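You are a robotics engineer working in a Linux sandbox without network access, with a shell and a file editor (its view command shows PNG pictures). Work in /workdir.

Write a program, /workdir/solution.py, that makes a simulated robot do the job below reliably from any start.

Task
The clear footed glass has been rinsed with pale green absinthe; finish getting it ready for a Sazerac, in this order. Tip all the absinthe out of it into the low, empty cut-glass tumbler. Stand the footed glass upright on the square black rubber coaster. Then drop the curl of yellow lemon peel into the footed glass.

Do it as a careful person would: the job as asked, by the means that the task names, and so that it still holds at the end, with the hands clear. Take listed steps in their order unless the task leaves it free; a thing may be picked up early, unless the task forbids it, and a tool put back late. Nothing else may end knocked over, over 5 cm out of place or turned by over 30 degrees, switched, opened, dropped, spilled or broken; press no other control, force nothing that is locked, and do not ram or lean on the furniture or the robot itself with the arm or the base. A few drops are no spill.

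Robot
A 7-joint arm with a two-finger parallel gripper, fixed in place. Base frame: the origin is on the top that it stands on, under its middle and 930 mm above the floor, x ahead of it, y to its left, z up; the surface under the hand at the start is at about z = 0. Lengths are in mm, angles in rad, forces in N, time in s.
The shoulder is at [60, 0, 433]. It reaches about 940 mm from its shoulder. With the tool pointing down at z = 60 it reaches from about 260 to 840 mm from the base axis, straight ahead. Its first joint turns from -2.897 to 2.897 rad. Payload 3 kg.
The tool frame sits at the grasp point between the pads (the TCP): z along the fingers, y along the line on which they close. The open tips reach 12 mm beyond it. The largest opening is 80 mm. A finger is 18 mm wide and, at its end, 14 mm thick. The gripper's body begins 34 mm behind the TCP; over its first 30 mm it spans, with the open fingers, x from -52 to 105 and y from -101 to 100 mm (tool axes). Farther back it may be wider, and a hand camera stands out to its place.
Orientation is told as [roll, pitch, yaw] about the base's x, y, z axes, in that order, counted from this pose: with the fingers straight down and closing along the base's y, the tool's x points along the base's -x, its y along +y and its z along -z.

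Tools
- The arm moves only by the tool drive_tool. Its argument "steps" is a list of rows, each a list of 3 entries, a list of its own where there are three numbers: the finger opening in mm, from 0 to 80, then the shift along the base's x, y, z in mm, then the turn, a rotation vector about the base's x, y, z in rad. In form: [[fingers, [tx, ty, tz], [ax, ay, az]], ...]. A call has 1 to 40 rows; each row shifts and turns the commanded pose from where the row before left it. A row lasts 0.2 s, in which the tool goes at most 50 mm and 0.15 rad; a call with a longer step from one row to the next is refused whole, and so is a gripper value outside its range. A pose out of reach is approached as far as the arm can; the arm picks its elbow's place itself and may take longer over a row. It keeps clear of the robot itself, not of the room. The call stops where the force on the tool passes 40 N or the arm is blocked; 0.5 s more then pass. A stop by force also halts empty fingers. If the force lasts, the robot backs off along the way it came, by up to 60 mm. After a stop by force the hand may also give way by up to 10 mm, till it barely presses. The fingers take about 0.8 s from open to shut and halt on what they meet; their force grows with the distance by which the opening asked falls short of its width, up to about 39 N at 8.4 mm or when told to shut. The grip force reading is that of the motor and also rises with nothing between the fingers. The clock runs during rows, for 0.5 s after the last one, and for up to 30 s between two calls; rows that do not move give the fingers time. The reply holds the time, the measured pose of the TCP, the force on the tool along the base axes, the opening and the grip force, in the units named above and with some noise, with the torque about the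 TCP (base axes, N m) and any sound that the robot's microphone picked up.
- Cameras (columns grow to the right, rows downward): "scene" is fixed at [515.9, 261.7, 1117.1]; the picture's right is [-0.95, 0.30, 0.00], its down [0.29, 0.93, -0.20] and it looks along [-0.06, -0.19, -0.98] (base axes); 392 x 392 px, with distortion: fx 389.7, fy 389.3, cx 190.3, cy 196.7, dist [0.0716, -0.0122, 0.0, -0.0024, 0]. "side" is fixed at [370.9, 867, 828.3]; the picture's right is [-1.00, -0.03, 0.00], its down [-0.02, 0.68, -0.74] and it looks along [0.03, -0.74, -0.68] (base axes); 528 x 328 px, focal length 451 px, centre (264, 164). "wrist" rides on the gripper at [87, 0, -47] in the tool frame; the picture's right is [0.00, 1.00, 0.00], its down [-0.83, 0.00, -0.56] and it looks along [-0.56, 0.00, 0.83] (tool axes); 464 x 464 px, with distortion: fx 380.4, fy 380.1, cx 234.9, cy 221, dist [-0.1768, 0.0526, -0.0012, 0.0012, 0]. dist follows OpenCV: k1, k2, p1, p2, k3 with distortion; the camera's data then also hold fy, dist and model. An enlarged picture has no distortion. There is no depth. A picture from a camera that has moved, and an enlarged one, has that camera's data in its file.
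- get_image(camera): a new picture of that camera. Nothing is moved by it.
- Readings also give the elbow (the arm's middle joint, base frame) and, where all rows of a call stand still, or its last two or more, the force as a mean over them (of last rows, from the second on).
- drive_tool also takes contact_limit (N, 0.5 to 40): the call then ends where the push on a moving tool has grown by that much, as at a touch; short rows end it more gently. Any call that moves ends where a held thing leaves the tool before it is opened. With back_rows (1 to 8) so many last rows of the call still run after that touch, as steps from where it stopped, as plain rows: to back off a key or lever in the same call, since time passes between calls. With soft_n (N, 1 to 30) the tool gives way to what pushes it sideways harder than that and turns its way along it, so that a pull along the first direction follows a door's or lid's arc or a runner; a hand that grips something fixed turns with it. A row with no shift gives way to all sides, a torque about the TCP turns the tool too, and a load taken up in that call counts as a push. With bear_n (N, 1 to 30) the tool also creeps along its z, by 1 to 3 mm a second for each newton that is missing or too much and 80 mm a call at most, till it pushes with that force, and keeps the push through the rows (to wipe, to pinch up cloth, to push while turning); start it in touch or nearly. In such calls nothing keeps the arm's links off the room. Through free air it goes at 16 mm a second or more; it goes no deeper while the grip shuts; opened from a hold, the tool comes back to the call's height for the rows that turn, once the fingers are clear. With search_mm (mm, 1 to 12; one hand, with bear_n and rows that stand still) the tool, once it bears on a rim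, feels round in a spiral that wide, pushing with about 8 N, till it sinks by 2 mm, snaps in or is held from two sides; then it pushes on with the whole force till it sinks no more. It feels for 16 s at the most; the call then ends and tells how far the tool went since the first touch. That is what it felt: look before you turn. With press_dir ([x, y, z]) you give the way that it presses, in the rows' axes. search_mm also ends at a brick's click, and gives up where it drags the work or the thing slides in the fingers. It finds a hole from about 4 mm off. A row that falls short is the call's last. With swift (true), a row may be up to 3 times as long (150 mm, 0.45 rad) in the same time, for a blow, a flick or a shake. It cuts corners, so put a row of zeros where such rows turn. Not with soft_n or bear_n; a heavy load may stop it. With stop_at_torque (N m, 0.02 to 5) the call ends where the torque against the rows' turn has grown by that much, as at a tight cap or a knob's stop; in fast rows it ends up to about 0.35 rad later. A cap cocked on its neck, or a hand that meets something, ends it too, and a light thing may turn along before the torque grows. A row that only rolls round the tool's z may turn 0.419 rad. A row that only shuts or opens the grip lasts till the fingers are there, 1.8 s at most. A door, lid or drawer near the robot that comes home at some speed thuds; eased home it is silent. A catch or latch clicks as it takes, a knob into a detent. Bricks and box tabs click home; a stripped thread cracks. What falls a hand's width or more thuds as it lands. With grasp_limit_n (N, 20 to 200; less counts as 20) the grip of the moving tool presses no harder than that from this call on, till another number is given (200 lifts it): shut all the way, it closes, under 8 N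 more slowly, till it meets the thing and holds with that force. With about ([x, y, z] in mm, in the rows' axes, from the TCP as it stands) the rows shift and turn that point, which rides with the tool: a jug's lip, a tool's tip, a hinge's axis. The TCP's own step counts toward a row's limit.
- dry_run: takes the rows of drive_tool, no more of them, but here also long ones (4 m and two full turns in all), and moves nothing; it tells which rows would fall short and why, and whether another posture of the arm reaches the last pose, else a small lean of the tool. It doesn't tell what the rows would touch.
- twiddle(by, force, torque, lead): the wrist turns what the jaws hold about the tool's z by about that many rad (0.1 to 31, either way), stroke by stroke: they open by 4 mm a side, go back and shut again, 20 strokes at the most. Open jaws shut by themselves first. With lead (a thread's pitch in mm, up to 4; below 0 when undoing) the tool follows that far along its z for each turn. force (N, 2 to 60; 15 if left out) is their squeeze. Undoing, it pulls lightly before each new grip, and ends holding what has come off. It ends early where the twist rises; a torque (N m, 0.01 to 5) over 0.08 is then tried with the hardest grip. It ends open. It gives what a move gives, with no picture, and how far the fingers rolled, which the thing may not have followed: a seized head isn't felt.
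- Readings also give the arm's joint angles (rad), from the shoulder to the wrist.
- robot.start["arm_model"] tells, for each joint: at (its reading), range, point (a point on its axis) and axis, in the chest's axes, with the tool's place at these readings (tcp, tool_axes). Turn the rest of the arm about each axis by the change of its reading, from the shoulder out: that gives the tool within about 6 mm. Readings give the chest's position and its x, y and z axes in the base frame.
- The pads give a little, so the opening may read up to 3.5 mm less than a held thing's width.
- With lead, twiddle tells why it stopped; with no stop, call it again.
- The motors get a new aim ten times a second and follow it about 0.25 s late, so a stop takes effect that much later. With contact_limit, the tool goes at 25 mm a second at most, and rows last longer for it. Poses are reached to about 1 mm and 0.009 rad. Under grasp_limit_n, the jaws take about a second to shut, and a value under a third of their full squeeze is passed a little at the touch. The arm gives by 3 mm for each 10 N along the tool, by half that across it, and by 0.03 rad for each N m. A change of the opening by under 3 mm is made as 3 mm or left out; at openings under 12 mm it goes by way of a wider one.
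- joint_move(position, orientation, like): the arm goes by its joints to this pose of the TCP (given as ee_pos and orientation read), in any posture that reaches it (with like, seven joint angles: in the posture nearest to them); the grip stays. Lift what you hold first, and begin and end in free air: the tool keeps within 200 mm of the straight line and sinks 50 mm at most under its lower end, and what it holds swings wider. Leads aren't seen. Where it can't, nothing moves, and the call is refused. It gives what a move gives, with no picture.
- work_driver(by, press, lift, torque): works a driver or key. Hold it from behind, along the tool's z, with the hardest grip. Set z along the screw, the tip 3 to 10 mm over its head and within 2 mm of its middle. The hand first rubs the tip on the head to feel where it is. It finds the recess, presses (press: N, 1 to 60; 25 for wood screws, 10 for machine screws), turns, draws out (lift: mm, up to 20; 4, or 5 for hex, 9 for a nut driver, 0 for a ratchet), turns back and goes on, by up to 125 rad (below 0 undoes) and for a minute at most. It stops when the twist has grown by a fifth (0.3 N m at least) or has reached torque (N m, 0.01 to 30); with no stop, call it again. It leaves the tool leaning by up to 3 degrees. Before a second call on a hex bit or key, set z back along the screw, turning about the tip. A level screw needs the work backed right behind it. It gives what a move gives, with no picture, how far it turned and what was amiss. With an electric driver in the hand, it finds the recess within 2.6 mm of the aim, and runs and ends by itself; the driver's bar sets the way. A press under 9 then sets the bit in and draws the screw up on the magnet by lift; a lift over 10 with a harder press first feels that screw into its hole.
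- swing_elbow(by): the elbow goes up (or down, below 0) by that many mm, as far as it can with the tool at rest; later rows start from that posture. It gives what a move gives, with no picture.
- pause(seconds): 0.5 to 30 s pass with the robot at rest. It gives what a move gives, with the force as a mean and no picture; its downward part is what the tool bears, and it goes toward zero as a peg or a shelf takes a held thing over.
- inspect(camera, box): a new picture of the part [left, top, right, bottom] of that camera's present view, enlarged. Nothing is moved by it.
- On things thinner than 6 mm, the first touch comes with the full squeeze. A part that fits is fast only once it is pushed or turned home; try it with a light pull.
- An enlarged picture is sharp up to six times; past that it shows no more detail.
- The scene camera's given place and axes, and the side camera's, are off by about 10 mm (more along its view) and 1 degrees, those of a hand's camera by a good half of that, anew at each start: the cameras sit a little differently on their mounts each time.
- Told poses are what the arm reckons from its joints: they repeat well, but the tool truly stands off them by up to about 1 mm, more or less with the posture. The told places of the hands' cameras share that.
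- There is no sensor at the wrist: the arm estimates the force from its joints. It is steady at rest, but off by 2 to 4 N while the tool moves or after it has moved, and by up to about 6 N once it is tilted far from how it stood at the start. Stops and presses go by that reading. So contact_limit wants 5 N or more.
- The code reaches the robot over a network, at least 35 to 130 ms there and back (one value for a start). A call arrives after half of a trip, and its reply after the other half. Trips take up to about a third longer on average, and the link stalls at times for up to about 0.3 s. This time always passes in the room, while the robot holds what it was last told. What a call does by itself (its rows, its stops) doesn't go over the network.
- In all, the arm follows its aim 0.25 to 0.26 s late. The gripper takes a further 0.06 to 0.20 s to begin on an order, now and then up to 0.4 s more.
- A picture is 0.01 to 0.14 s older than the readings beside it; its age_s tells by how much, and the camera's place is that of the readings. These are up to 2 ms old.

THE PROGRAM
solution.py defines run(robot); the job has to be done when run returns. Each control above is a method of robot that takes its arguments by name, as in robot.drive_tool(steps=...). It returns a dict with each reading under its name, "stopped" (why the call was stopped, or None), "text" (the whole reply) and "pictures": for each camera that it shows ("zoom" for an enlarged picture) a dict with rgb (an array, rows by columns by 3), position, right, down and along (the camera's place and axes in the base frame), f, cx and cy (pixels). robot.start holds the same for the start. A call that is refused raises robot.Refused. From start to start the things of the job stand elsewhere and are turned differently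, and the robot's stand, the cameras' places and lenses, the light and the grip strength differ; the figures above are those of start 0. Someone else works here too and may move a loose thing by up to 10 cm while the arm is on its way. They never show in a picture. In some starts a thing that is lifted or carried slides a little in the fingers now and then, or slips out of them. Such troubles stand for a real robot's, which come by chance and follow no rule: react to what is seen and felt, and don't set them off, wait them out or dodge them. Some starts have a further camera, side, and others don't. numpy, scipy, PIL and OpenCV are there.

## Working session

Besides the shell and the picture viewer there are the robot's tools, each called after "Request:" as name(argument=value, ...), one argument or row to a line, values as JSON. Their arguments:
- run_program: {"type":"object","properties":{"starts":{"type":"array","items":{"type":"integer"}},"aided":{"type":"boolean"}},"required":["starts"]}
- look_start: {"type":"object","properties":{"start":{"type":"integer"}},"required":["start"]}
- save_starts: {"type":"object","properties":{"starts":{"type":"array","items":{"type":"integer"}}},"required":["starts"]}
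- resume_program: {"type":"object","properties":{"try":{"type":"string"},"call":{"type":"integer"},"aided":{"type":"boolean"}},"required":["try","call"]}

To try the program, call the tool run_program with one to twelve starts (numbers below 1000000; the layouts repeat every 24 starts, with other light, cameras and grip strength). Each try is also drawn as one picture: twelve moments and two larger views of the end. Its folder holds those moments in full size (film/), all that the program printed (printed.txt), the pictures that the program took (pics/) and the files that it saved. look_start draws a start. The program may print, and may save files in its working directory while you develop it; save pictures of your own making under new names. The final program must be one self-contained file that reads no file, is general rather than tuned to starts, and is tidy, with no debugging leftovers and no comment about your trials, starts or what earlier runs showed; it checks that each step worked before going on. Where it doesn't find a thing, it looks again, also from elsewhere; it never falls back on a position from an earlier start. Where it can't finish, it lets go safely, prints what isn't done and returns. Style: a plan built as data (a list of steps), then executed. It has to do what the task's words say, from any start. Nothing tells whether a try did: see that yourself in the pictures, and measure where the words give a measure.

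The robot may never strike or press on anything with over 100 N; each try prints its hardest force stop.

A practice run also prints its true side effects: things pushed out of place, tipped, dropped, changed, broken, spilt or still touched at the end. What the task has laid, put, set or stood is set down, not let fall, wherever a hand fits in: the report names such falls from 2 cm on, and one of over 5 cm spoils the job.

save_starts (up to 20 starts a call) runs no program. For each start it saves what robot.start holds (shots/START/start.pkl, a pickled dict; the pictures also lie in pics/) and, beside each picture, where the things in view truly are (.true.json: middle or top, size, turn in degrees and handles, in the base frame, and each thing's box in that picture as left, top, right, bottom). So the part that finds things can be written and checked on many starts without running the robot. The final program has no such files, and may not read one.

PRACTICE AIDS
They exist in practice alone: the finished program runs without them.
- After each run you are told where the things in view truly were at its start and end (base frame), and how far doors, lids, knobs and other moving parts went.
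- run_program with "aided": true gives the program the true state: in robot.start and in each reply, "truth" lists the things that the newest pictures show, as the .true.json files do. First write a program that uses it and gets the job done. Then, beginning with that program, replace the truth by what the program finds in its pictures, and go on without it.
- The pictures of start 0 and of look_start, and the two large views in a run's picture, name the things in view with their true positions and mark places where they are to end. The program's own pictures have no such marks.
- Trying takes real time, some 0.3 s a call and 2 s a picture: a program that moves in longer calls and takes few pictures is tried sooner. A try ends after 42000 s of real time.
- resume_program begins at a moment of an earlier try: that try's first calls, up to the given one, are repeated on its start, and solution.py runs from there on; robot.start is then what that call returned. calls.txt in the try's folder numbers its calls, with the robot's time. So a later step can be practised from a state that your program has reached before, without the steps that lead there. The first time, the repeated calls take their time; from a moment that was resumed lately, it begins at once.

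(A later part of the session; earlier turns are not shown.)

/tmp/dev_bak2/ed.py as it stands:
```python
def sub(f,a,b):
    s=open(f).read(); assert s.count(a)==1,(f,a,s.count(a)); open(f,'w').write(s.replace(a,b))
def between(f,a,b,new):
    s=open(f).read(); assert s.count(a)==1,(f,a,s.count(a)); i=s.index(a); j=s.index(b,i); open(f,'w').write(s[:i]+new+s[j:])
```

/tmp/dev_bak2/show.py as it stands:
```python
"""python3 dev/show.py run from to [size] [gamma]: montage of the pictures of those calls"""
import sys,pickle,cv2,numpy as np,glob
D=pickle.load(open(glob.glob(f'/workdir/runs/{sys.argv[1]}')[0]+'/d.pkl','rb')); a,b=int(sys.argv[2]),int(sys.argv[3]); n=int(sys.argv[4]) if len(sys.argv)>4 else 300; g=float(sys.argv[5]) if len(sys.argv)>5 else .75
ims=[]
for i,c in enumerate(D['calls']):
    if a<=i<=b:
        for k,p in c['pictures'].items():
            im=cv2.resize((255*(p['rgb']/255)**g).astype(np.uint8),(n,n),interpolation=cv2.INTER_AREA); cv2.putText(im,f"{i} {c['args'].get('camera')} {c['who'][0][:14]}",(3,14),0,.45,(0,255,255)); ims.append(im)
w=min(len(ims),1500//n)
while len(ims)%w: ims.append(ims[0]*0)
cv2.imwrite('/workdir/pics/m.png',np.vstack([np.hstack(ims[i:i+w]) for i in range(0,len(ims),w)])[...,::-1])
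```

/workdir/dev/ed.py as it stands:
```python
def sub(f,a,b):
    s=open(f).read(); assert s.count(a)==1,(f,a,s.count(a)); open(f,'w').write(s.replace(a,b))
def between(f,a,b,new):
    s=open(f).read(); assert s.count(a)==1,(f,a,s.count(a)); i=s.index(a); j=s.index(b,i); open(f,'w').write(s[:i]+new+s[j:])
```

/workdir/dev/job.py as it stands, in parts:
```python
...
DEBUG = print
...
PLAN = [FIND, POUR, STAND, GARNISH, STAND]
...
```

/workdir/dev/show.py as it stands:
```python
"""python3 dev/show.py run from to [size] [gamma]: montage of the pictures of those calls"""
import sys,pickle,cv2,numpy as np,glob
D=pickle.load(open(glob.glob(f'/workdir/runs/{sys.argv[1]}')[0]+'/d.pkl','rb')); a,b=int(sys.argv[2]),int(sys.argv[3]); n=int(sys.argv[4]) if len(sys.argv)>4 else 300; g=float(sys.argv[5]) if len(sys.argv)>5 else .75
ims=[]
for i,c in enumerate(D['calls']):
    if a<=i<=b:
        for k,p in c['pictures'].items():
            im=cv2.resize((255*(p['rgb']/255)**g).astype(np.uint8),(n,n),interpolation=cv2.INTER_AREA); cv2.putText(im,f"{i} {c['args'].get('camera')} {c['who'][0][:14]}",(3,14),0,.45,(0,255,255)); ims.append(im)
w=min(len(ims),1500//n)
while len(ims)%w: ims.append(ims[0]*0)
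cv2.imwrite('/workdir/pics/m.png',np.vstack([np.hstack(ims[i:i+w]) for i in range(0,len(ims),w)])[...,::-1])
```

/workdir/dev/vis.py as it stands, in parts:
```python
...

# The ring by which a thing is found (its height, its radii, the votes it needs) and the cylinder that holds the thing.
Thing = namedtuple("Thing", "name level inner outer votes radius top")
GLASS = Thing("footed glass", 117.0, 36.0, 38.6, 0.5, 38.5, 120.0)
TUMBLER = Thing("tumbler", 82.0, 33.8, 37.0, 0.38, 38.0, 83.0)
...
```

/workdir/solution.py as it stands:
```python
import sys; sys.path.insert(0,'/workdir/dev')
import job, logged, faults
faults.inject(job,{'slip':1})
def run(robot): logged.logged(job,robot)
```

View /workdir/pics/m.png

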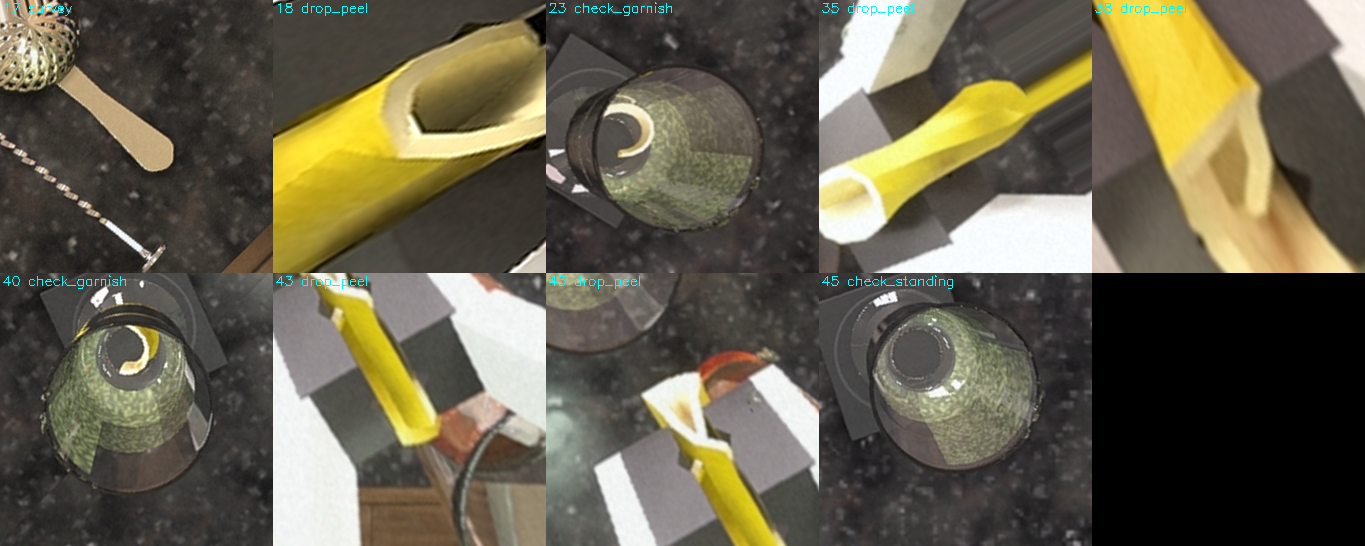

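```bash
cd /workdir; cat > dev/build.py <<'E'
"""Joins the modules to /workdir/solution.py, without the development lines."""
import re
HEAD='''"""Finishes a rinsed footed glass for a Sazerac: tips the absinthe into the tumbler, stands the glass on the coaster
and drops the lemon peel in. The steps are in PLAN, at the end. Lengths are in mm; joints are in rad, other angles in degrees."""
import itertools
from collections import namedtuple
from contextlib import suppress

import cv2
import numpy as np
from scipy import ndimage, optimize
from scipy.spatial.transform import Rotation as Rot
'''
parts=[]
for m in 'vis arm plan body job'.split():
    lines=[l for l in open(f'/workdir/dev/{m}.py').read().split('\n') if not re.match(r'(from|import) |\s*DEBUG\b|\s*\w+\.score = ',l)]
    parts.append('\n'.join(lines).strip('\n'))
open('/workdir/solution.py','w').write(HEAD+'\n'+'\n\n\n'.join(parts)+'\n')
E
python3 - <<'E'
import sys; sys.path.insert(0,'dev')
from ed import *
sub('dev/vis.py','''

# The ring by which''','''
# ---------------------------------------------------------------- the things and their pictures

# The ring by which''')
E
python3 dev/build.py; wc solution.py; python3 -m pyflakes solution.py 2>&1 | head; python3 - <<'E'
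import re,ast
s=open('/workdir/solution.py').read(); t=ast.parse(s)
names=[n.name for n in ast.walk(t) if isinstance(n,(ast.FunctionDef,ast.ClassDef))]+[x.id for n in t.body if isinstance(n,ast.Assign) for tg in n.targets for x in ast.walk(tg) if isinstance(x,ast.Name)]
print([n for n in names if len(re.findall(r'\b'+n+r'\b',s))<2]); print(max(map(len,s.split('\n'))))
import collections; print([n for n,c in collections.Counter([n.name for n in t.body if isinstance(n,(ast.FunctionDef,ast.ClassDef))]).items() if c>1])
E
grep -n -E "DEBUG|score" solution.py
```

```text
 1456  8379 71438 solution.py
python3.13: No module named pyflakes
[]
137
[]
120:            score = cv2.matchTemplate(b[row - edge:row + edge + 1, column - edge:column + edge + 1], patch, cv2.TM_CCOEFF_NORMED)
121:            _, best, _, (x, y) = cv2.minMaxLoc(score)
123:                dx, dy = peak_offset(score[y, x - 1:x + 2]), peak_offset(score[y - 1:y + 2, x])
```

Request:
run_program(
  starts=[1008,1009,1010,1011,1012,1013,1014,1015,1016,1017,1018,1019],
)

```text
start 1008: the program ran to its end; ended at 180 s after 117 calls; force stops 0; side effects: none; picture: runs/018_start1008/film.png
truly, at the start (base frame, mm): footed glass middle [340.0, 132.0, 58.0], turned -31.0 degrees; cut-glass tumbler middle [753.0, 159.0, 42.0], turned 130.0 degrees; rubber coaster middle [376.0, 313.0, 2.0], turned 25.0 degrees; lemon peel middle [169.0, 200.0, 13.0]
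truly, at the end (base frame, mm): footed glass middle [376.0, 318.0, 62.0], turned -47.0 degrees; cut-glass tumbler middle [753.0, 159.0, 42.0], turned 130.0 degrees; rubber coaster middle [377.0, 313.0, 2.0], turned 25.0 degrees; lemon peel middle [379.0, 316.0, 54.0]; ice cube middle [388.0, 483.0, 105.0], turned 38.0 degrees; ice cube middle [396.0, 464.0, 91.0], turned -65.0 degrees; ice cube middle [406.0, 493.0, 90.0], turned 27.0 degrees; mixing glass middle [387.0, 484.0, 75.0], turned 0.0 degrees
truly, parts that move: gift box lid turns from 0 (shut) to 170 (open) degrees: -0 at the start, -0 to -0 on the way, -0 at the end

start 1009: the program ran to its end; ended at 256 s after 146 calls; force stops 0; side effects: none; picture: runs/018_start1009/film.png
truly, at the start (base frame, mm): footed glass middle [393.0, 306.0, 58.0], turned -121.0 degrees; cut-glass tumbler middle [125.0, 388.0, 42.0], turned 69.0 degrees; rubber coaster middle [508.0, 148.0, 2.0], turned -138.0 degrees; lemon peel middle [446.0, 375.0, 13.0]; ice cube middle [429.0, 83.0, 105.0], turned -97.0 degrees; ice cube middle [422.0, 63.0, 90.0], turned -108.0 degrees; ice cube middle [409.0, 91.0, 91.0], turned 160.0 degrees; mixing glass middle [430.0, 84.0, 75.0], turned -135.0 degrees; bar spoon middle [341.0, -108.0, 8.0], turned 130.0 degrees
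truly, at the end (base frame, mm): footed glass middle [503.0, 150.0, 62.0], turned -142.0 degrees; cut-glass tumbler middle [125.0, 388.0, 42.0], turned 69.0 degrees; rubber coaster middle [507.0, 148.0, 2.0], turned -138.0 degrees; lemon peel middle [495.0, 139.0, 58.0]; ice cube middle [429.0, 83.0, 105.0], turned -97.0 degrees; ice cube middle [409.0, 91.0, 91.0], turned 160.0 degrees; ice cube middle [422.0, 63.0, 90.0], turned -108.0 degrees; mixing glass middle [430.0, 84.0, 75.0], turned -135.0 degrees; bar spoon middle [341.0, -108.0, 8.0], turned 130.0 degrees
truly, parts that move: second left bar cupboard drawer slides from 0 (shut) to 455 (open) mm: 0 at the start, 0 to 0 on the way, 0 at the end; atomiser button slides from 0 (shut) to 4 (open) mm: -0 at the start, -0 to -0 on the way, -0 at the end
Setback in the step 'tip the absinthe into the tumbler': the footed glass has slid in the fingers.
Setback in the step 'tip the absinthe into the tumbler': the footed glass has slid in the fingers.

start 1010: the program ran to its end; ended at 173 s after 115 calls; force stops 0; side effects: none; picture: runs/018_start1010/film.png
truly, at the start (base frame, mm): footed glass middle [79.0, 664.0, 58.0], turned 90.0 degrees; cut-glass tumbler middle [200.0, 266.0, 42.0], turned -28.0 degrees; rubber coaster middle [519.0, 653.0, 2.0], turned 91.0 degrees; lemon peel middle [200.0, 731.0, 13.0]
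truly, at the end (base frame, mm): footed glass middle [521.0, 653.0, 62.0], turned -41.0 degrees; cut-glass tumbler middle [200.0, 266.0, 42.0], turned -28.0 degrees; rubber coaster middle [519.0, 653.0, 2.0], turned 91.0 degrees; lemon peel middle [517.0, 647.0, 58.0]; ice cube middle [480.0, 512.0, 105.0], turned -52.0 degrees; ice cube middle [461.0, 504.0, 91.0], turned -155.0 degrees; ice cube middle [490.0, 493.0, 90.0], turned -63.0 degrees; mixing glass middle [481.0, 513.0, 75.0], turned -90.0 degrees; bar spoon middle [468.0, 314.0, 8.0], turned 174.0 degrees; julep strainer middle [480.0, 256.0, 11.0], turned -94.0 degrees
truly, parts that move: gift box lid turns from 0 (shut) to 170 (open) degrees: -0 at the start, -0 to -0 on the way, -0 at the end; atomiser button slides from 0 (shut) to 4 (open) mm: -0 at the start, -0 to -0 on the way, -0 at the end

start 1011: the program ran to its end; ended at 122 s after 86 calls; force stops 0; side effects: none; picture: runs/018_start1011/film.png
truly, at the start (base frame, mm): footed glass middle [387.0, 544.0, 58.0], turned 19.0 degrees; cut-glass tumbler middle [172.0, 353.0, 42.0], turned -142.0 degrees; rubber coaster middle [283.0, 487.0, 2.0], turned 50.0 degrees; lemon peel middle [517.0, 446.0, 13.0]
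truly, at the end (base frame, mm): footed glass middle [387.0, 544.0, 58.0], turned 19.0 degrees; cut-glass tumbler middle [171.0, 352.0, 42.0], turned -145.0 degrees; rubber coaster middle [283.0, 487.0, 2.0], turned 50.0 degrees; lemon peel middle [517.0, 446.0, 13.0]; ice cube middle [447.0, 207.0, 105.0], turned -97.0 degrees; mixing glass middle [448.0, 207.0, 75.0], turned -135.0 degrees
truly, parts that move: atomiser button slides from 0 (shut) to 4 (open) mm: -0 at the start, -0 to -0 on the way, -0 at the end
Setback in the step 'tip the absinthe into the tumbler': the hand was stopped (stopped in row 18: the arm was blocked (hand on something outside); the commanded pose is now the measured one).
Setback in the step 'tip the absinthe into the tumbler': the hand was stopped (stopped in row 17: the arm was blocked (hand on something outside); the commanded pose is now the measured one).
Setback in the step 'tip the absinthe into the tumbler': the hand was stopped (stopped in row 17: the arm was blocked (hand on something outside); the commanded pose is now the measured one).
Setback in the step 'tip the absinthe into the tumbler': the hand was stopped (stopped in row 17: the arm was blocked (hand on something outside); the commanded pose is now the measured one).
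Setback in the step 'tip the absinthe into the tumbler': the hand was stopped (stopped in row 17: the arm was blocked (hand on something outside); the commanded pose is now the measured one).
Setback in the step 'tip the absinthe into the tumbler': the hand was stopped (stopped in row 17: the arm was blocked (hand on something outside); the commanded pose is now the measured one).
Setback in the step 'tip the absinthe into the tumbler': the hand was stopped (stopped in row 17: the arm was blocked (hand on something outside); the commanded pose is now the measured one).
Setback in the step 'tip the absinthe into the tumbler': the hand was stopped (stopped in row 16: the arm was blocked; the commanded pose is now the measured one).
Not done: tip the absinthe into the tumbler; stand the footed glass on the coaster; drop the lemon peel into the footed glass

start 1012: the program ran to its end; ended at 189 s after 116 calls; force stops 0; side effects: none; picture: runs/018_start1012/film.png
truly, at the start (base frame, mm): footed glass middle [117.0, 736.0, 58.0], turned 112.0 degrees; cut-glass tumbler middle [-63.0, 274.0, 42.0], turned 52.0 degrees; rubber coaster middle [51.0, 564.0, 2.0], turned -68.0 degrees; lemon peel middle [200.0, 731.0, 13.0]
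truly, at the end (base frame, mm): footed glass middle [51.0, 563.0, 62.0], turned -168.0 degrees; cut-glass tumbler middle [-63.0, 274.0, 42.0], turned 52.0 degrees; rubber coaster middle [51.0, 564.0, 2.0], turned -68.0 degrees; lemon peel middle [55.0, 565.0, 58.0]; ice cube middle [357.0, 504.0, 91.0], turned -155.0 degrees; ice cube middle [376.0, 512.0, 105.0], turned -52.0 degrees; ice cube middle [386.0, 493.0, 90.0], turned -63.0 degrees; mixing glass middle [377.0, 513.0, 75.0], turned -90.0 degrees
truly, parts that move: gift box lid turns from 0 (shut) to 170 (open) degrees: -0 at the start, -0 to -0 on the way, -0 at the end; atomiser button slides from 0 (shut) to 4 (open) mm: -0 at the start, -0 to -0 on the way, -0 at the end

start 1013: the program ran to its end; ended at 172 s after 111 calls; force stops 0; side effects: none; picture: runs/018_start1013/film.png
truly, at the start (base frame, mm): footed glass middle [445.0, -577.0, 58.0], turned -60.0 degrees; cut-glass tumbler middle [124.0, -282.0, 42.0], turned 44.0 degrees; rubber coaster middle [274.0, -450.0, 2.0], turned 17.0 degrees; lemon peel middle [375.0, -658.0, 13.0]; ice cube middle [158.0, -567.0, 105.0], turned 173.0 degrees; ice cube middle [138.0, -560.0, 90.0], turned 162.0 degrees; ice cube middle [165.0, -547.0, 91.0], turned 70.0 degrees; gift box lid middle [-279.0, -347.0, 123.0], turned to -0.0 degrees (shut 0.0, open 170.0); mixing glass middle [158.0, -568.0, 75.0], turned 135.0 degrees; bar spoon middle [-109.0, -553.0, 8.0], turned 39.0 degrees; julep strainer middle [-158.0, -520.0, 11.0], turned 131.0 degrees; playing card box middle [-270.0, -397.0, 46.0], turned 176.0 degrees
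truly, at the end (base frame, mm): footed glass middle [275.0, -448.0, 62.0], turned -60.0 degrees; cut-glass tumbler middle [124.0, -282.0, 42.0], turned 44.0 degrees; rubber coaster middle [274.0, -450.0, 2.0], turned 17.0 degrees; lemon peel middle [264.0, -444.0, 58.0]; ice cube middle [158.0, -567.0, 105.0], turned 173.0 degrees; ice cube middle [165.0, -547.0, 91.0], turned 70.0 degrees; ice cube middle [138.0, -560.0, 90.0], turned 162.0 degrees; mixing glass middle [158.0, -568.0, 75.0], turned 135.0 degrees
truly, parts that move: gift box lid turns from 0 (shut) to 170 (open) degrees: -0 at the start, -0 to -0 on the way, -0 at the end; top left bar cupboard drawer slides from 0 (shut) to 455 (open) mm: 0 at the start, 0 to 0 on the way, 0 at the end; atomiser button slides from 0 (shut) to 4 (open) mm: -0 at the start, -0 to -0 on the way, -0 at the end; second left bar cupboard drawer slides from 0 (shut) to 455 (open) mm: 0 at the start, 0 to 0 on the way, 0 at the end; right bar cupboard drawer slides from 0 (shut) to 455 (open) mm: 0 at the start, 0 to 0 on the way, 0 at the end

start 1014: the program ran to its end; ended at 200 s after 126 calls; force stops 0; side effects: none; picture: runs/018_start1014/film.png
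truly, at the start (base frame, mm): footed glass middle [287.0, -112.0, 58.0], turned -101.0 degrees; cut-glass tumbler middle [524.0, -211.0, 42.0], turned -16.0 degrees; rubber coaster middle [562.0, -40.0, 2.0], turned -144.0 degrees; lemon peel middle [261.0, 22.0, 13.0]; ice cube middle [610.0, 62.0, 105.0], turned -7.0 degrees; ice cube middle [603.0, 42.0, 91.0], turned -110.0 degrees; ice cube middle [630.0, 55.0, 90.0], turned -18.0 degrees; soda bottle cap middle [267.0, 432.0, 270.0], turned -45.0 degrees; mixing glass middle [610.0, 63.0, 75.0], turned -45.0 degrees; small white dish middle [438.0, 388.0, 10.0], turned -45.0 degrees; soda water bottle middle [267.0, 432.0, 140.0], turned -45.0 degrees; absinthe atomiser middle [366.0, 429.0, 53.0], turned -45.0 degrees
truly, at the end (base frame, mm): footed glass middle [562.0, -39.0, 62.0], turned -170.0 degrees; cut-glass tumbler middle [524.0, -211.0, 42.0], turned -16.0 degrees; rubber coaster middle [562.0, -40.0, 2.0], turned -144.0 degrees; lemon peel middle [566.0, -37.0, 58.0]; ice cube middle [610.0, 62.0, 105.0], turned -7.0 degrees; ice cube middle [630.0, 55.0, 90.0], turned -18.0 degrees; mixing glass middle [610.0, 63.0, 75.0], turned -45.0 degrees; bar spoon middle [745.0, -83.0, 8.0], turned -140.0 degrees; julep strainer middle [795.0, -117.0, 11.0], turned -49.0 degrees
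Setback in the step 'tip the absinthe into the tumbler': the footed glass has slid in the fingers.

start 1015: the program ran to its end; ended at 177 s after 111 calls; force stops 0; side effects: none; picture: runs/018_start1015/film.png
truly, at the start (base frame, mm): footed glass middle [261.0, 309.0, 58.0], turned 22.0 degrees; cut-glass tumbler middle [638.0, 37.0, 42.0], turned 174.0 degrees; rubber coaster middle [425.0, 257.0, 2.0], turned -163.0 degrees; lemon peel middle [169.0, 200.0, 13.0]; soda bottle cap middle [-73.0, 449.0, 270.0], turned 0.0 degrees; atomiser cap middle [0.0, 517.0, 111.0], turned 0.0 degrees; atomiser button middle [0.0, 517.0, 113.0], slid to -0.0 (shut 0.0, open 4.0); soda water bottle middle [-73.0, 449.0, 140.0], turned 0.0 degrees; absinthe atomiser middle [0.0, 517.0, 53.0], turned 0.0 degrees; small white dish middle [79.0, 539.0, 10.0], turned 0.0 degrees
truly, at the end (base frame, mm): footed glass middle [421.0, 251.0, 62.0], turned -3.0 degrees; cut-glass tumbler middle [638.0, 37.0, 42.0], turned 174.0 degrees; rubber coaster middle [425.0, 257.0, 2.0], turned -163.0 degrees; lemon peel middle [415.0, 259.0, 53.0]; ice cube middle [432.0, 430.0, 105.0], turned 38.0 degrees; ice cube middle [440.0, 411.0, 91.0], turned -65.0 degrees; ice cube middle [450.0, 440.0, 90.0], turned 27.0 degrees; mixing glass middle [431.0, 431.0, 75.0], turned 0.0 degrees
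truly, parts that move: atomiser button slides from 0 (shut) to 4 (open) mm: -0 at the start, -0 to -0 on the way, -0 at the end; top left bar cupboard drawer slides from 0 (shut) to 455 (open) mm: 0 at the start, 0 to 0 on the way, 0 at the end; second left bar cupboard drawer slides from 0 (shut) to 455 (open) mm: 0 at the start, 0 to 0 on the way, 0 at the end

start 1016: the program ran to its end; ended at 179 s after 112 calls; force stops 0; side effects: none; picture: runs/018_start1016/film.png
truly, at the start (base frame, mm): footed glass middle [489.0, 460.0, 58.0], turned 149.0 degrees; cut-glass tumbler middle [318.0, 167.0, 42.0], turned -158.0 degrees; rubber coaster middle [291.0, -17.0, 2.0], turned -153.0 degrees; lemon peel middle [658.0, 375.0, 13.0]
truly, at the end (base frame, mm): footed glass middle [285.0, -15.0, 62.0], turned -3.0 degrees; cut-glass tumbler middle [318.0, 167.0, 42.0], turned -158.0 degrees; rubber coaster middle [291.0, -17.0, 2.0], turned -153.0 degrees; lemon peel middle [277.0, -16.0, 58.0]; gift box lid middle [347.0, -279.0, 123.0], turned to -0.0 degrees (shut 0.0, open 170.0); ice cube middle [594.0, 13.0, 91.0], turned 160.0 degrees; ice cube middle [614.0, 6.0, 105.0], turned -97.0 degrees; ice cube middle [608.0, -14.0, 90.0], turned -108.0 degrees; hip flask cap middle [268.0, -258.0, 92.0], turned -147.0 degrees; mixing glass middle [615.0, 6.0, 75.0], turned -135.0 degrees; julep strainer middle [520.0, -158.0, 11.0], turned -139.0 degrees; playing card box middle [397.0, -270.0, 46.0], turned -94.0 degrees; cream gift box middle [347.0, -281.0, 61.0], turned -94.0 degrees; round hip flask middle [268.0, -258.0, 48.0], turned -147.0 degrees; green bottle cap middle [222.0, -304.0, 93.0], turned -135.0 degrees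; bar spoon middle [553.0, -108.0, 8.0], turned 130.0 degrees
truly, parts that move: gift box lid turns from 0 (shut) to 170 (open) degrees: -0 at the start, -0 to -0 on the way, -0 at the end

start 1017: the program ran to its end; ended at 177 s after 115 calls; force stops 0; side effects: none; picture: runs/018_start1017/film.png
truly, at the start (base frame, mm): footed glass middle [452.0, 286.0, 58.0], turned -103.0 degrees; cut-glass tumbler middle [116.0, 420.0, 42.0], turned 99.0 degrees; rubber coaster middle [284.0, 504.0, 2.0], turned 61.0 degrees; lemon peel middle [375.0, 49.0, 13.0]; hip flask cap middle [-258.0, 439.0, 92.0], turned 123.0 degrees; gift box lid middle [-279.0, 360.0, 123.0], turned to -0.0 degrees (shut 0.0, open 170.0); ice cube middle [172.0, 181.0, 90.0], turned 162.0 degrees; ice cube middle [192.0, 175.0, 105.0], turned 173.0 degrees; ice cube middle [200.0, 195.0, 91.0], turned 70.0 degrees
truly, at the end (base frame, mm): footed glass middle [285.0, 503.0, 62.0], turned -72.0 degrees; cut-glass tumbler middle [116.0, 420.0, 42.0], turned 99.0 degrees; rubber coaster middle [284.0, 504.0, 2.0], turned 61.0 degrees; lemon peel middle [278.0, 500.0, 57.0]; ice cube middle [200.0, 195.0, 91.0], turned 70.0 degrees; ice cube middle [192.0, 175.0, 105.0], turned 173.0 degrees; ice cube middle [172.0, 181.0, 90.0], turned 162.0 degrees; mixing glass middle [192.0, 174.0, 75.0], turned 135.0 degrees
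truly, parts that move: gift box lid turns from 0 (shut) to 170 (open) degrees: -0 at the start, -0 to -0 on the way, -0 at the end; atomiser button slides from 0 (shut) to 4 (open) mm: -0 at the start, -0 to -0 on the way, -0 at the end; second left bar cupboard drawer slides from 0 (shut) to 455 (open) mm: 0 at the start, 0 to 0 on the way, 0 at the end; right bar cupboard drawer slides from 0 (shut) to 455 (open) mm: 0 at the start, 0 to 0 on the way, 0 at the end

start 1018: the program ran to its end; ended at 172 s after 111 calls; force stops 0; side effects: none; picture: runs/018_start1018/film.png
truly, at the start (base frame, mm): footed glass middle [260.0, -372.0, 58.0], turned -50.0 degrees; cut-glass tumbler middle [449.0, -186.0, 42.0], turned 141.0 degrees; rubber coaster middle [324.0, -211.0, 2.0], turned -158.0 degrees; lemon peel middle [191.0, 22.0, 13.0]
truly, at the end (base frame, mm): footed glass middle [323.0, -213.0, 62.0], turned -14.0 degrees; cut-glass tumbler middle [449.0, -186.0, 42.0], turned 141.0 degrees; rubber coaster middle [324.0, -211.0, 2.0], turned -158.0 degrees; lemon peel middle [333.0, -210.0, 53.0]; ice cube middle [448.0, -41.0, 91.0], turned -110.0 degrees; ice cube middle [456.0, -22.0, 105.0], turned -7.0 degrees; ice cube middle [476.0, -28.0, 90.0], turned -18.0 degrees; mixing glass middle [456.0, -20.0, 75.0], turned -45.0 degrees
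truly, parts that move: gift box lid turns from 0 (shut) to 170 (open) degrees: -0 at the start, -0 to -0 on the way, -0 at the end

start 1019: the program ran to its end; ended at 172 s after 110 calls; force stops 0; side effects: none; picture: runs/018_start1019/film.png
truly, at the start (base frame, mm): footed glass middle [305.0, -359.0, 58.0], turned 85.0 degrees; cut-glass tumbler middle [652.0, -352.0, 42.0], turned 118.0 degrees; rubber coaster middle [339.0, -144.0, 2.0], turned -78.0 degrees; lemon peel middle [191.0, 22.0, 13.0]
truly, at the end (base frame, mm): footed glass middle [338.0, -146.0, 62.0], turned 138.0 degrees; cut-glass tumbler middle [652.0, -352.0, 42.0], turned 118.0 degrees; rubber coaster middle [339.0, -144.0, 2.0], turned -78.0 degrees; lemon peel middle [335.0, -141.0, 57.0]; ice cube middle [530.0, -20.0, 91.0], turned -110.0 degrees; ice cube middle [538.0, 0.0, 105.0], turned -7.0 degrees; ice cube middle [558.0, -7.0, 90.0], turned -18.0 degrees; mixing glass middle [538.0, 1.0, 75.0], turned -45.0 degrees
truly, parts that move: gift box lid turns from 0 (shut) to 170 (open) degrees: -0 at the start, -0 to -0 on the way, -0 at the end
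```

```bash
cd /workdir; cat runs/018_start1011/calls.txt | cut -c1-260 | sed -n 15,90p
```

```text
15 1.4 s inspect
16 1.5 s inspect
17 1.6 s inspect
18 10.6 s joint_move
19 12.3 s joint_move
20 13.5 s joint_move
21 13.6 s get_image
22 13.7 s inspect
23 15.4 s joint_move
24 17.2 s joint_move
25 18.6 s joint_move
26 18.7 s get_image
27 18.8 s inspect
28 20.6 s joint_move
29 22.0 s joint_move
30 23.2 s joint_move
31 23.3 s get_image
32 23.4 s inspect
33 25.9 s joint_move
34 27.2 s joint_move
35 29.3 s joint_move
36 29.4 s get_image
37 29.4 s inspect
38 31.9 s joint_move
39 33.4 s joint_move
40 34.6 s joint_move
41 34.7 s get_image
42 34.8 s inspect
43 37.3 s get_image
44 44.0 s drive_tool
45 46.0 s joint_move
46 47.6 s joint_move
47 49.2 s joint_move
48 51.1 s joint_move
49 51.2 s inspect
50 55.3 s drive_tool
51 57.3 s drive_tool
52 59.0 s drive_tool
53 60.3 s joint_move
54 60.4 s inspect
55 64.6 s drive_tool
56 66.8 s drive_tool
57 68.5 s drive_tool
58 69.8 s joint_move
59 69.9 s inspect
60 73.9 s drive_tool
61 76.1 s drive_tool
62 77.8 s drive_tool
63 79.0 s joint_move
64 79.1 s inspect
65 83.1 s drive_tool
66 85.3 s drive_tool
67 87.0 s drive_tool
68 88.2 s joint_move
69 88.3 s inspect
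70 92.3 s drive_tool
71 94.5 s drive_tool
72 96.2 s drive_tool
73 97.4 s joint_move
74 97.5 s inspect
75 101.6 s drive_tool
76 103.8 s drive_tool
77 105.5 s drive_tool
78 106.6 s joint_move
79 106.7 s inspect
80 110.7 s drive_tool
81 113.1 s drive_tool
82 114.8 s drive_tool
83 116.1 s joint_move
84 116.1 s inspect
85 120.0 s drive_tool
86 122.2 s drive_tool
```

View /workdir/runs/018_start1011/film.png

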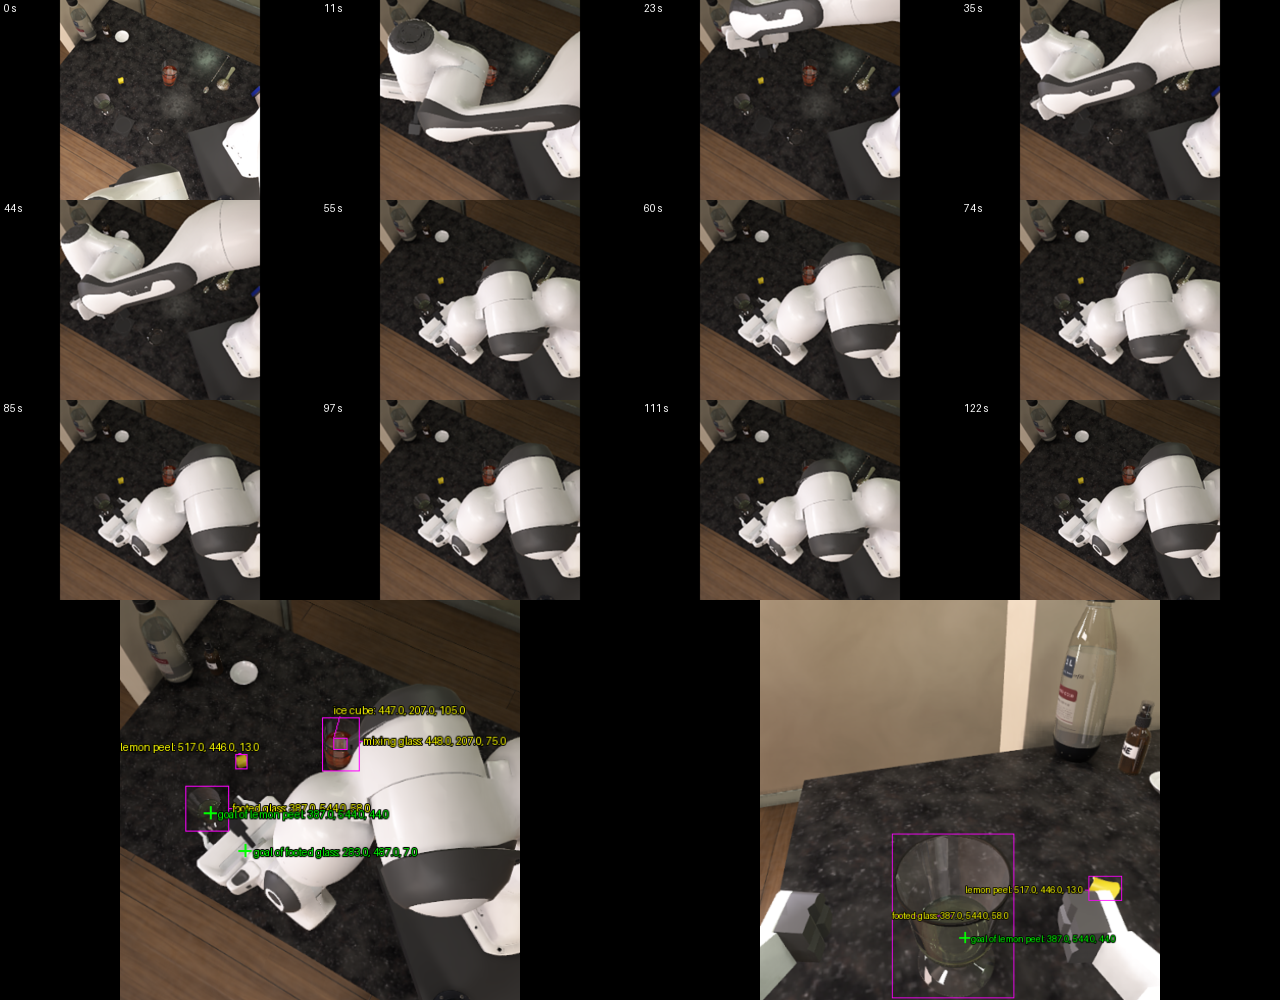

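```bash
cd /workdir; cp solution.py dev/final_v1.py; cp dev/dev_solution.py solution.py; cat solution.py
```

```text
import sys; sys.path.insert(0,'/workdir/dev')
import job, logged
def run(robot): logged.logged(job,robot)
```

Request:
run_program(
  starts=[1011],
  aided=true,
)

```text
start 1011: the program ran to its end; ended at 117 s after 86 calls; force stops 0; side effects: none; picture: runs/019_start1011/film.png
truly, at the start (base frame, mm): footed glass middle [387.0, 544.0, 58.0], turned 19.0 degrees; cut-glass tumbler middle [172.0, 353.0, 42.0], turned -142.0 degrees; rubber coaster middle [283.0, 487.0, 2.0], turned 50.0 degrees; lemon peel middle [517.0, 446.0, 13.0]
truly, at the end (base frame, mm): footed glass middle [387.0, 544.0, 58.0], turned 19.0 degrees; cut-glass tumbler middle [172.0, 352.0, 42.0], turned -143.0 degrees; rubber coaster middle [283.0, 487.0, 2.0], turned 50.0 degrees; lemon peel middle [517.0, 446.0, 13.0]; ice cube middle [447.0, 207.0, 105.0], turned -97.0 degrees; mixing glass middle [448.0, 207.0, 75.0], turned -135.0 degrees
truly, parts that move: atomiser button slides from 0 (shut) to 4 (open) mm: -0 at the start, -0 to -0 on the way, -0 at the end
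 'tip the absinthe into the tumbler': the hand was stopped (stopped in row 17: the arm was blocked (hand on something outside); the commanded pose is now the measured one
 'tip the absinthe into the tumbler': the hand was stopped (stopped in row 16: the arm was blocked; the commanded pose is now the measured one).
 'tip the absinthe into the tumbler': the hand was stopped (stopped in row 17: the arm was blocked (hand on something outside); the commanded pose is now the measured one
 'tip the absinthe into the tumbler': the hand was stopped (stopped in row 18: the arm was blocked (hand on something outside); the commanded pose is now the measured one
 'tip the absinthe into the tumbler': the hand was stopped (stopped in row 16: the arm was blocked; the commanded pose is now the measured one).
 'tip the absinthe into the tumbler': the hand was stopped (stopped in row 16: the arm was blocked; the commanded pose is now the measured one).
 'tip the absinthe into the tumbler': the hand was stopped (stopped in row 17: the arm was blocked (hand on something outside); the commanded pose is now the measured one
 'tip the absinthe into the tumbler': the hand was stopped (stopped in row 16: the arm was blocked; the commanded pose is now the measured one).
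Not done: tip the absinthe into the tumbler; stand the footed glass on the coaster; drop the lemon peel into the footed glass
```

```bash
cd /workdir; cut -c1-210 runs/019_start1011/log.txt | head -60; python3 dev/show.py 019_start1011 18 44 300
```

```text
0 start  0.0 [-34.0, 485.0, 415.0] 80.0 0.1 [0.0, 0.0, 0.0]   G=[387, 544, 58, 0] T=[172, 353, 42, 0] C=[283, 487, 2, 0] P=[517, 446, 13, 0]
SEEN footed glass [389.33 542.74] 0.0
SEEN mixing glass [453.08 202.03] 0.0
SEEN tumbler [729.42 376.52] 0.0
SEEN coaster [284.81 485.42] 0.0
SEEN lemon peel [517.84 442.79] 7.8438983
18 joint_move survey/look_at 9.6 [232.0, 480.0, 464.0] 80.0 0.0 [-0.6, -1.6, -0.9]  
19 joint_move survey/look_at 12.0 [437.0, 312.0, 502.0] 80.0 0.0 [-0.7, 1.2, 0.7]  
20 joint_move survey/look_at 13.1 [405.0, 205.0, 368.0] 80.0 0.1 [0.9, -2.2, -0.6]   M=[448, 207, 75, 0]
23 joint_move survey/look_at 14.9 [568.0, 142.0, 552.0] 80.0 0.0 [0.4, -1.0, 1.2]  
24 joint_move survey/look_at 17.2 [507.0, 308.0, 491.0] 80.0 0.1 [-0.4, -1.0, 1.5]  
25 joint_move survey/look_at 18.6 [570.0, 259.0, 388.0] 80.0 0.0 [-2.0, 1.1, 0.7]  
28 joint_move survey/look_at 20.4 [525.0, 297.0, 544.0] 80.0 0.1 [0.1, 0.1, -0.7]  
29 joint_move survey/look_at 21.8 [508.0, 413.0, 528.0] 80.0 0.0 [-0.2, -1.4, 1.3]  
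30 joint_move survey/look_at 23.0 [443.0, 404.0, 373.0] 80.0 0.1 [0.0, -0.9, 0.8]  
33 joint_move survey/look_at 25.1 [347.0, 482.0, 578.0] 80.0 0.1 [0.7, -0.6, 1.9]  
34 joint_move survey/look_at 26.4 [475.0, 462.0, 569.0] 80.0 0.1 [-2.3, 0.1, 1.1]  
35 joint_move survey/look_at 27.7 [369.0, 464.0, 373.0] 80.0 0.1 [-0.1, -1.9, 0.9]  
38 joint_move survey/look_at 29.6 [324.0, 459.0, 526.0] 80.0 0.1 [-0.8, -0.3, 1.3]  
39 joint_move survey/look_at 31.1 [290.0, 515.0, 508.0] 80.0 0.2 [-0.5, -0.5, 0.5]  
40 joint_move survey/look_at 32.2 [246.0, 459.0, 368.0] 80.0 0.1 [-0.5, -0.8, -0.5]  
SEEN mixing glass [447.76 206.69] 0.0
SEEN tumbler [734.65 350.05] 0.0
SEEN lemon peel [513.56 446.32] 6.959671
SEEN footed glass [385.9 542.3] 0.0
SEEN coaster [282.31 487.75] 0.0
ROUTE 0 (array([ 1.42,  0.63, -0.04,  2.35, -2.27,  1.45, -0.11]), array([30.]), np.float64(7.487762046252577))
44 drive_tool take_glass 40.1 [246.0, 459.0, 368.0] 80.0 0.0 [-1.6, -1.3, -0.7]  
45 joint_move take_glass 42.0 [317.0, 348.0, 283.0] 80.0 0.0 [-2.5, 0.7, 1.0]  
46 joint_move take_glass 43.6 [398.0, 335.0, 308.0] 80.0 0.0 [-1.0, 1.5, 0.0]  
47 joint_move take_glass 45.2 [451.0, 387.0, 357.0] 80.0 0.0 [-0.1, 0.8, 0.9]  
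48 joint_move take_glass 46.9 [312.0, 499.0, 186.0] 80.0 0.0 [-0.6, -0.4, 0.3]  
SEEN footed glass [384.22 543.66] 0.0
50 drive_tool take_glass 51.0 [322.0, 514.0, 121.0] 80.0 0.0 [-0.5, 0.4, 0.8] stopped in row 17: the arm was blocked (hand on something outside); th 
Setback in the step 'tip the absinthe into the tumbler': the hand was stopped (stopped in row 17: the arm was blocked (hand on something outside); the commanded pose is now the measured one).
51 drive_tool recover 53.4 [312.0, 499.0, 186.0] 80.0 0.1 [-0.6, -0.1, 0.5]  
ROUTE 0 (array([ 1.41,  0.63, -0.03,  2.35, -2.27,  1.45, -0.11]), array([30.]), np.float64(7.445751716314472))
52 drive_tool take_glass 54.9 [312.0, 499.0, 186.0] 80.0 0.0 [-0.6, -0.2, 0.5]  
53 joint_move take_glass 56.1 [310.0, 500.0, 186.0] 80.0 0.0 [-0.5, -0.8, 2.0]  
SEEN footed glass [384.69 543.59] 0.0
55 drive_tool take_glass 60.1 [323.0, 510.0, 120.0] 80.0 0.2 [0.6, 0.7, 0.5] stopped in row 16: the arm was blocked; the commanded pose is now the  
Setback in the step 'tip the absinthe into the tumbler': the hand was stopped (stopped in row 16: the arm was blocked; the commanded pose is now the measured one).
56 drive_tool recover 62.2 [310.0, 500.0, 186.0] 80.0 0.1 [0.4, -0.1, 2.5]  
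ROUTE 0 (array([ 1.42,  0.63, -0.04,  2.35, -2.27,  1.45, -0.11]), array([30.]), np.float64(7.502923428624529))
57 drive_tool take_glass 63.7 [310.0, 500.0, 186.0] 80.0 0.0 [0.3, 0.0, 2.4]  
58 joint_move take_glass 64.9 [310.0, 501.0, 186.0] 80.0 0.0 [-1.0, -0.5, 1.8]  
SEEN footed glass [384.91 543.56] 0.0
60 drive_tool take_glass 69.0 [324.0, 514.0, 121.0] 80.0 0.1 [0.7, -0.7, 1.1] stopped in row 17: the arm was blocked (hand on something outside); th 
Setback in the step 'tip the absinthe into the tumbler': the hand was stopped (stopped in row 17: the arm was blocked (hand on something outside); the commanded pose is now the measured one).
61 drive_tool recover 71.2 [310.0, 500.0, 186.0] 80.0 0.0 [0.4, -0.6, 0.4]  
ROUTE 0 (array([ 1.42,  0.63, -0.04,  2.35, -2.27,  1.45, -0.11]), array([30.]), np.float64(7.500850954380003))
62 drive_tool take_glass 72.7 [310.0, 500.0, 185.0] 80.0 0.2 [0.6, -0.5, 0.1]  
63 joint_move take_glass 73.8 [311.0, 501.0, 186.0] 80.0 0.1 [-0.1, -1.9, 0.9]  
SEEN footed glass [384.07 543.7 ] 0.0
65 drive_tool take_glass 78.0 [322.0, 514.0, 117.0] 80.0 0.0 [0.8, -1.2, 0.7] stopped in row 18: the arm was blocked (hand on something outside); th 
Setback in the step 'tip the absinthe into the tumbler': the hand was stopped (stopped in row 18: the arm was blocked (hand on something outside); the commanded pose is now the measured one).
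66 drive_tool recover 80.6 [311.0, 500.0, 187.0] 80.0 0.0 [0.6, -1.5, 1.5]  
ROUTE 0 (array([ 1.41,  0.63, -0.03,  2.35, -2.27,  1.45, -0.11]), array([30.]), np.float64(7.44698648383696))
67 drive_tool take_glass 82.1 [311.0, 500.0, 187.0] 80.0 0.0 [0.6, -1.5, 1.4]  
68 joint_move take_glass 83.2 [310.0, 501.0, 186.0] 80.0 0.1 [-0.1, -1.3, 1.1]  
```

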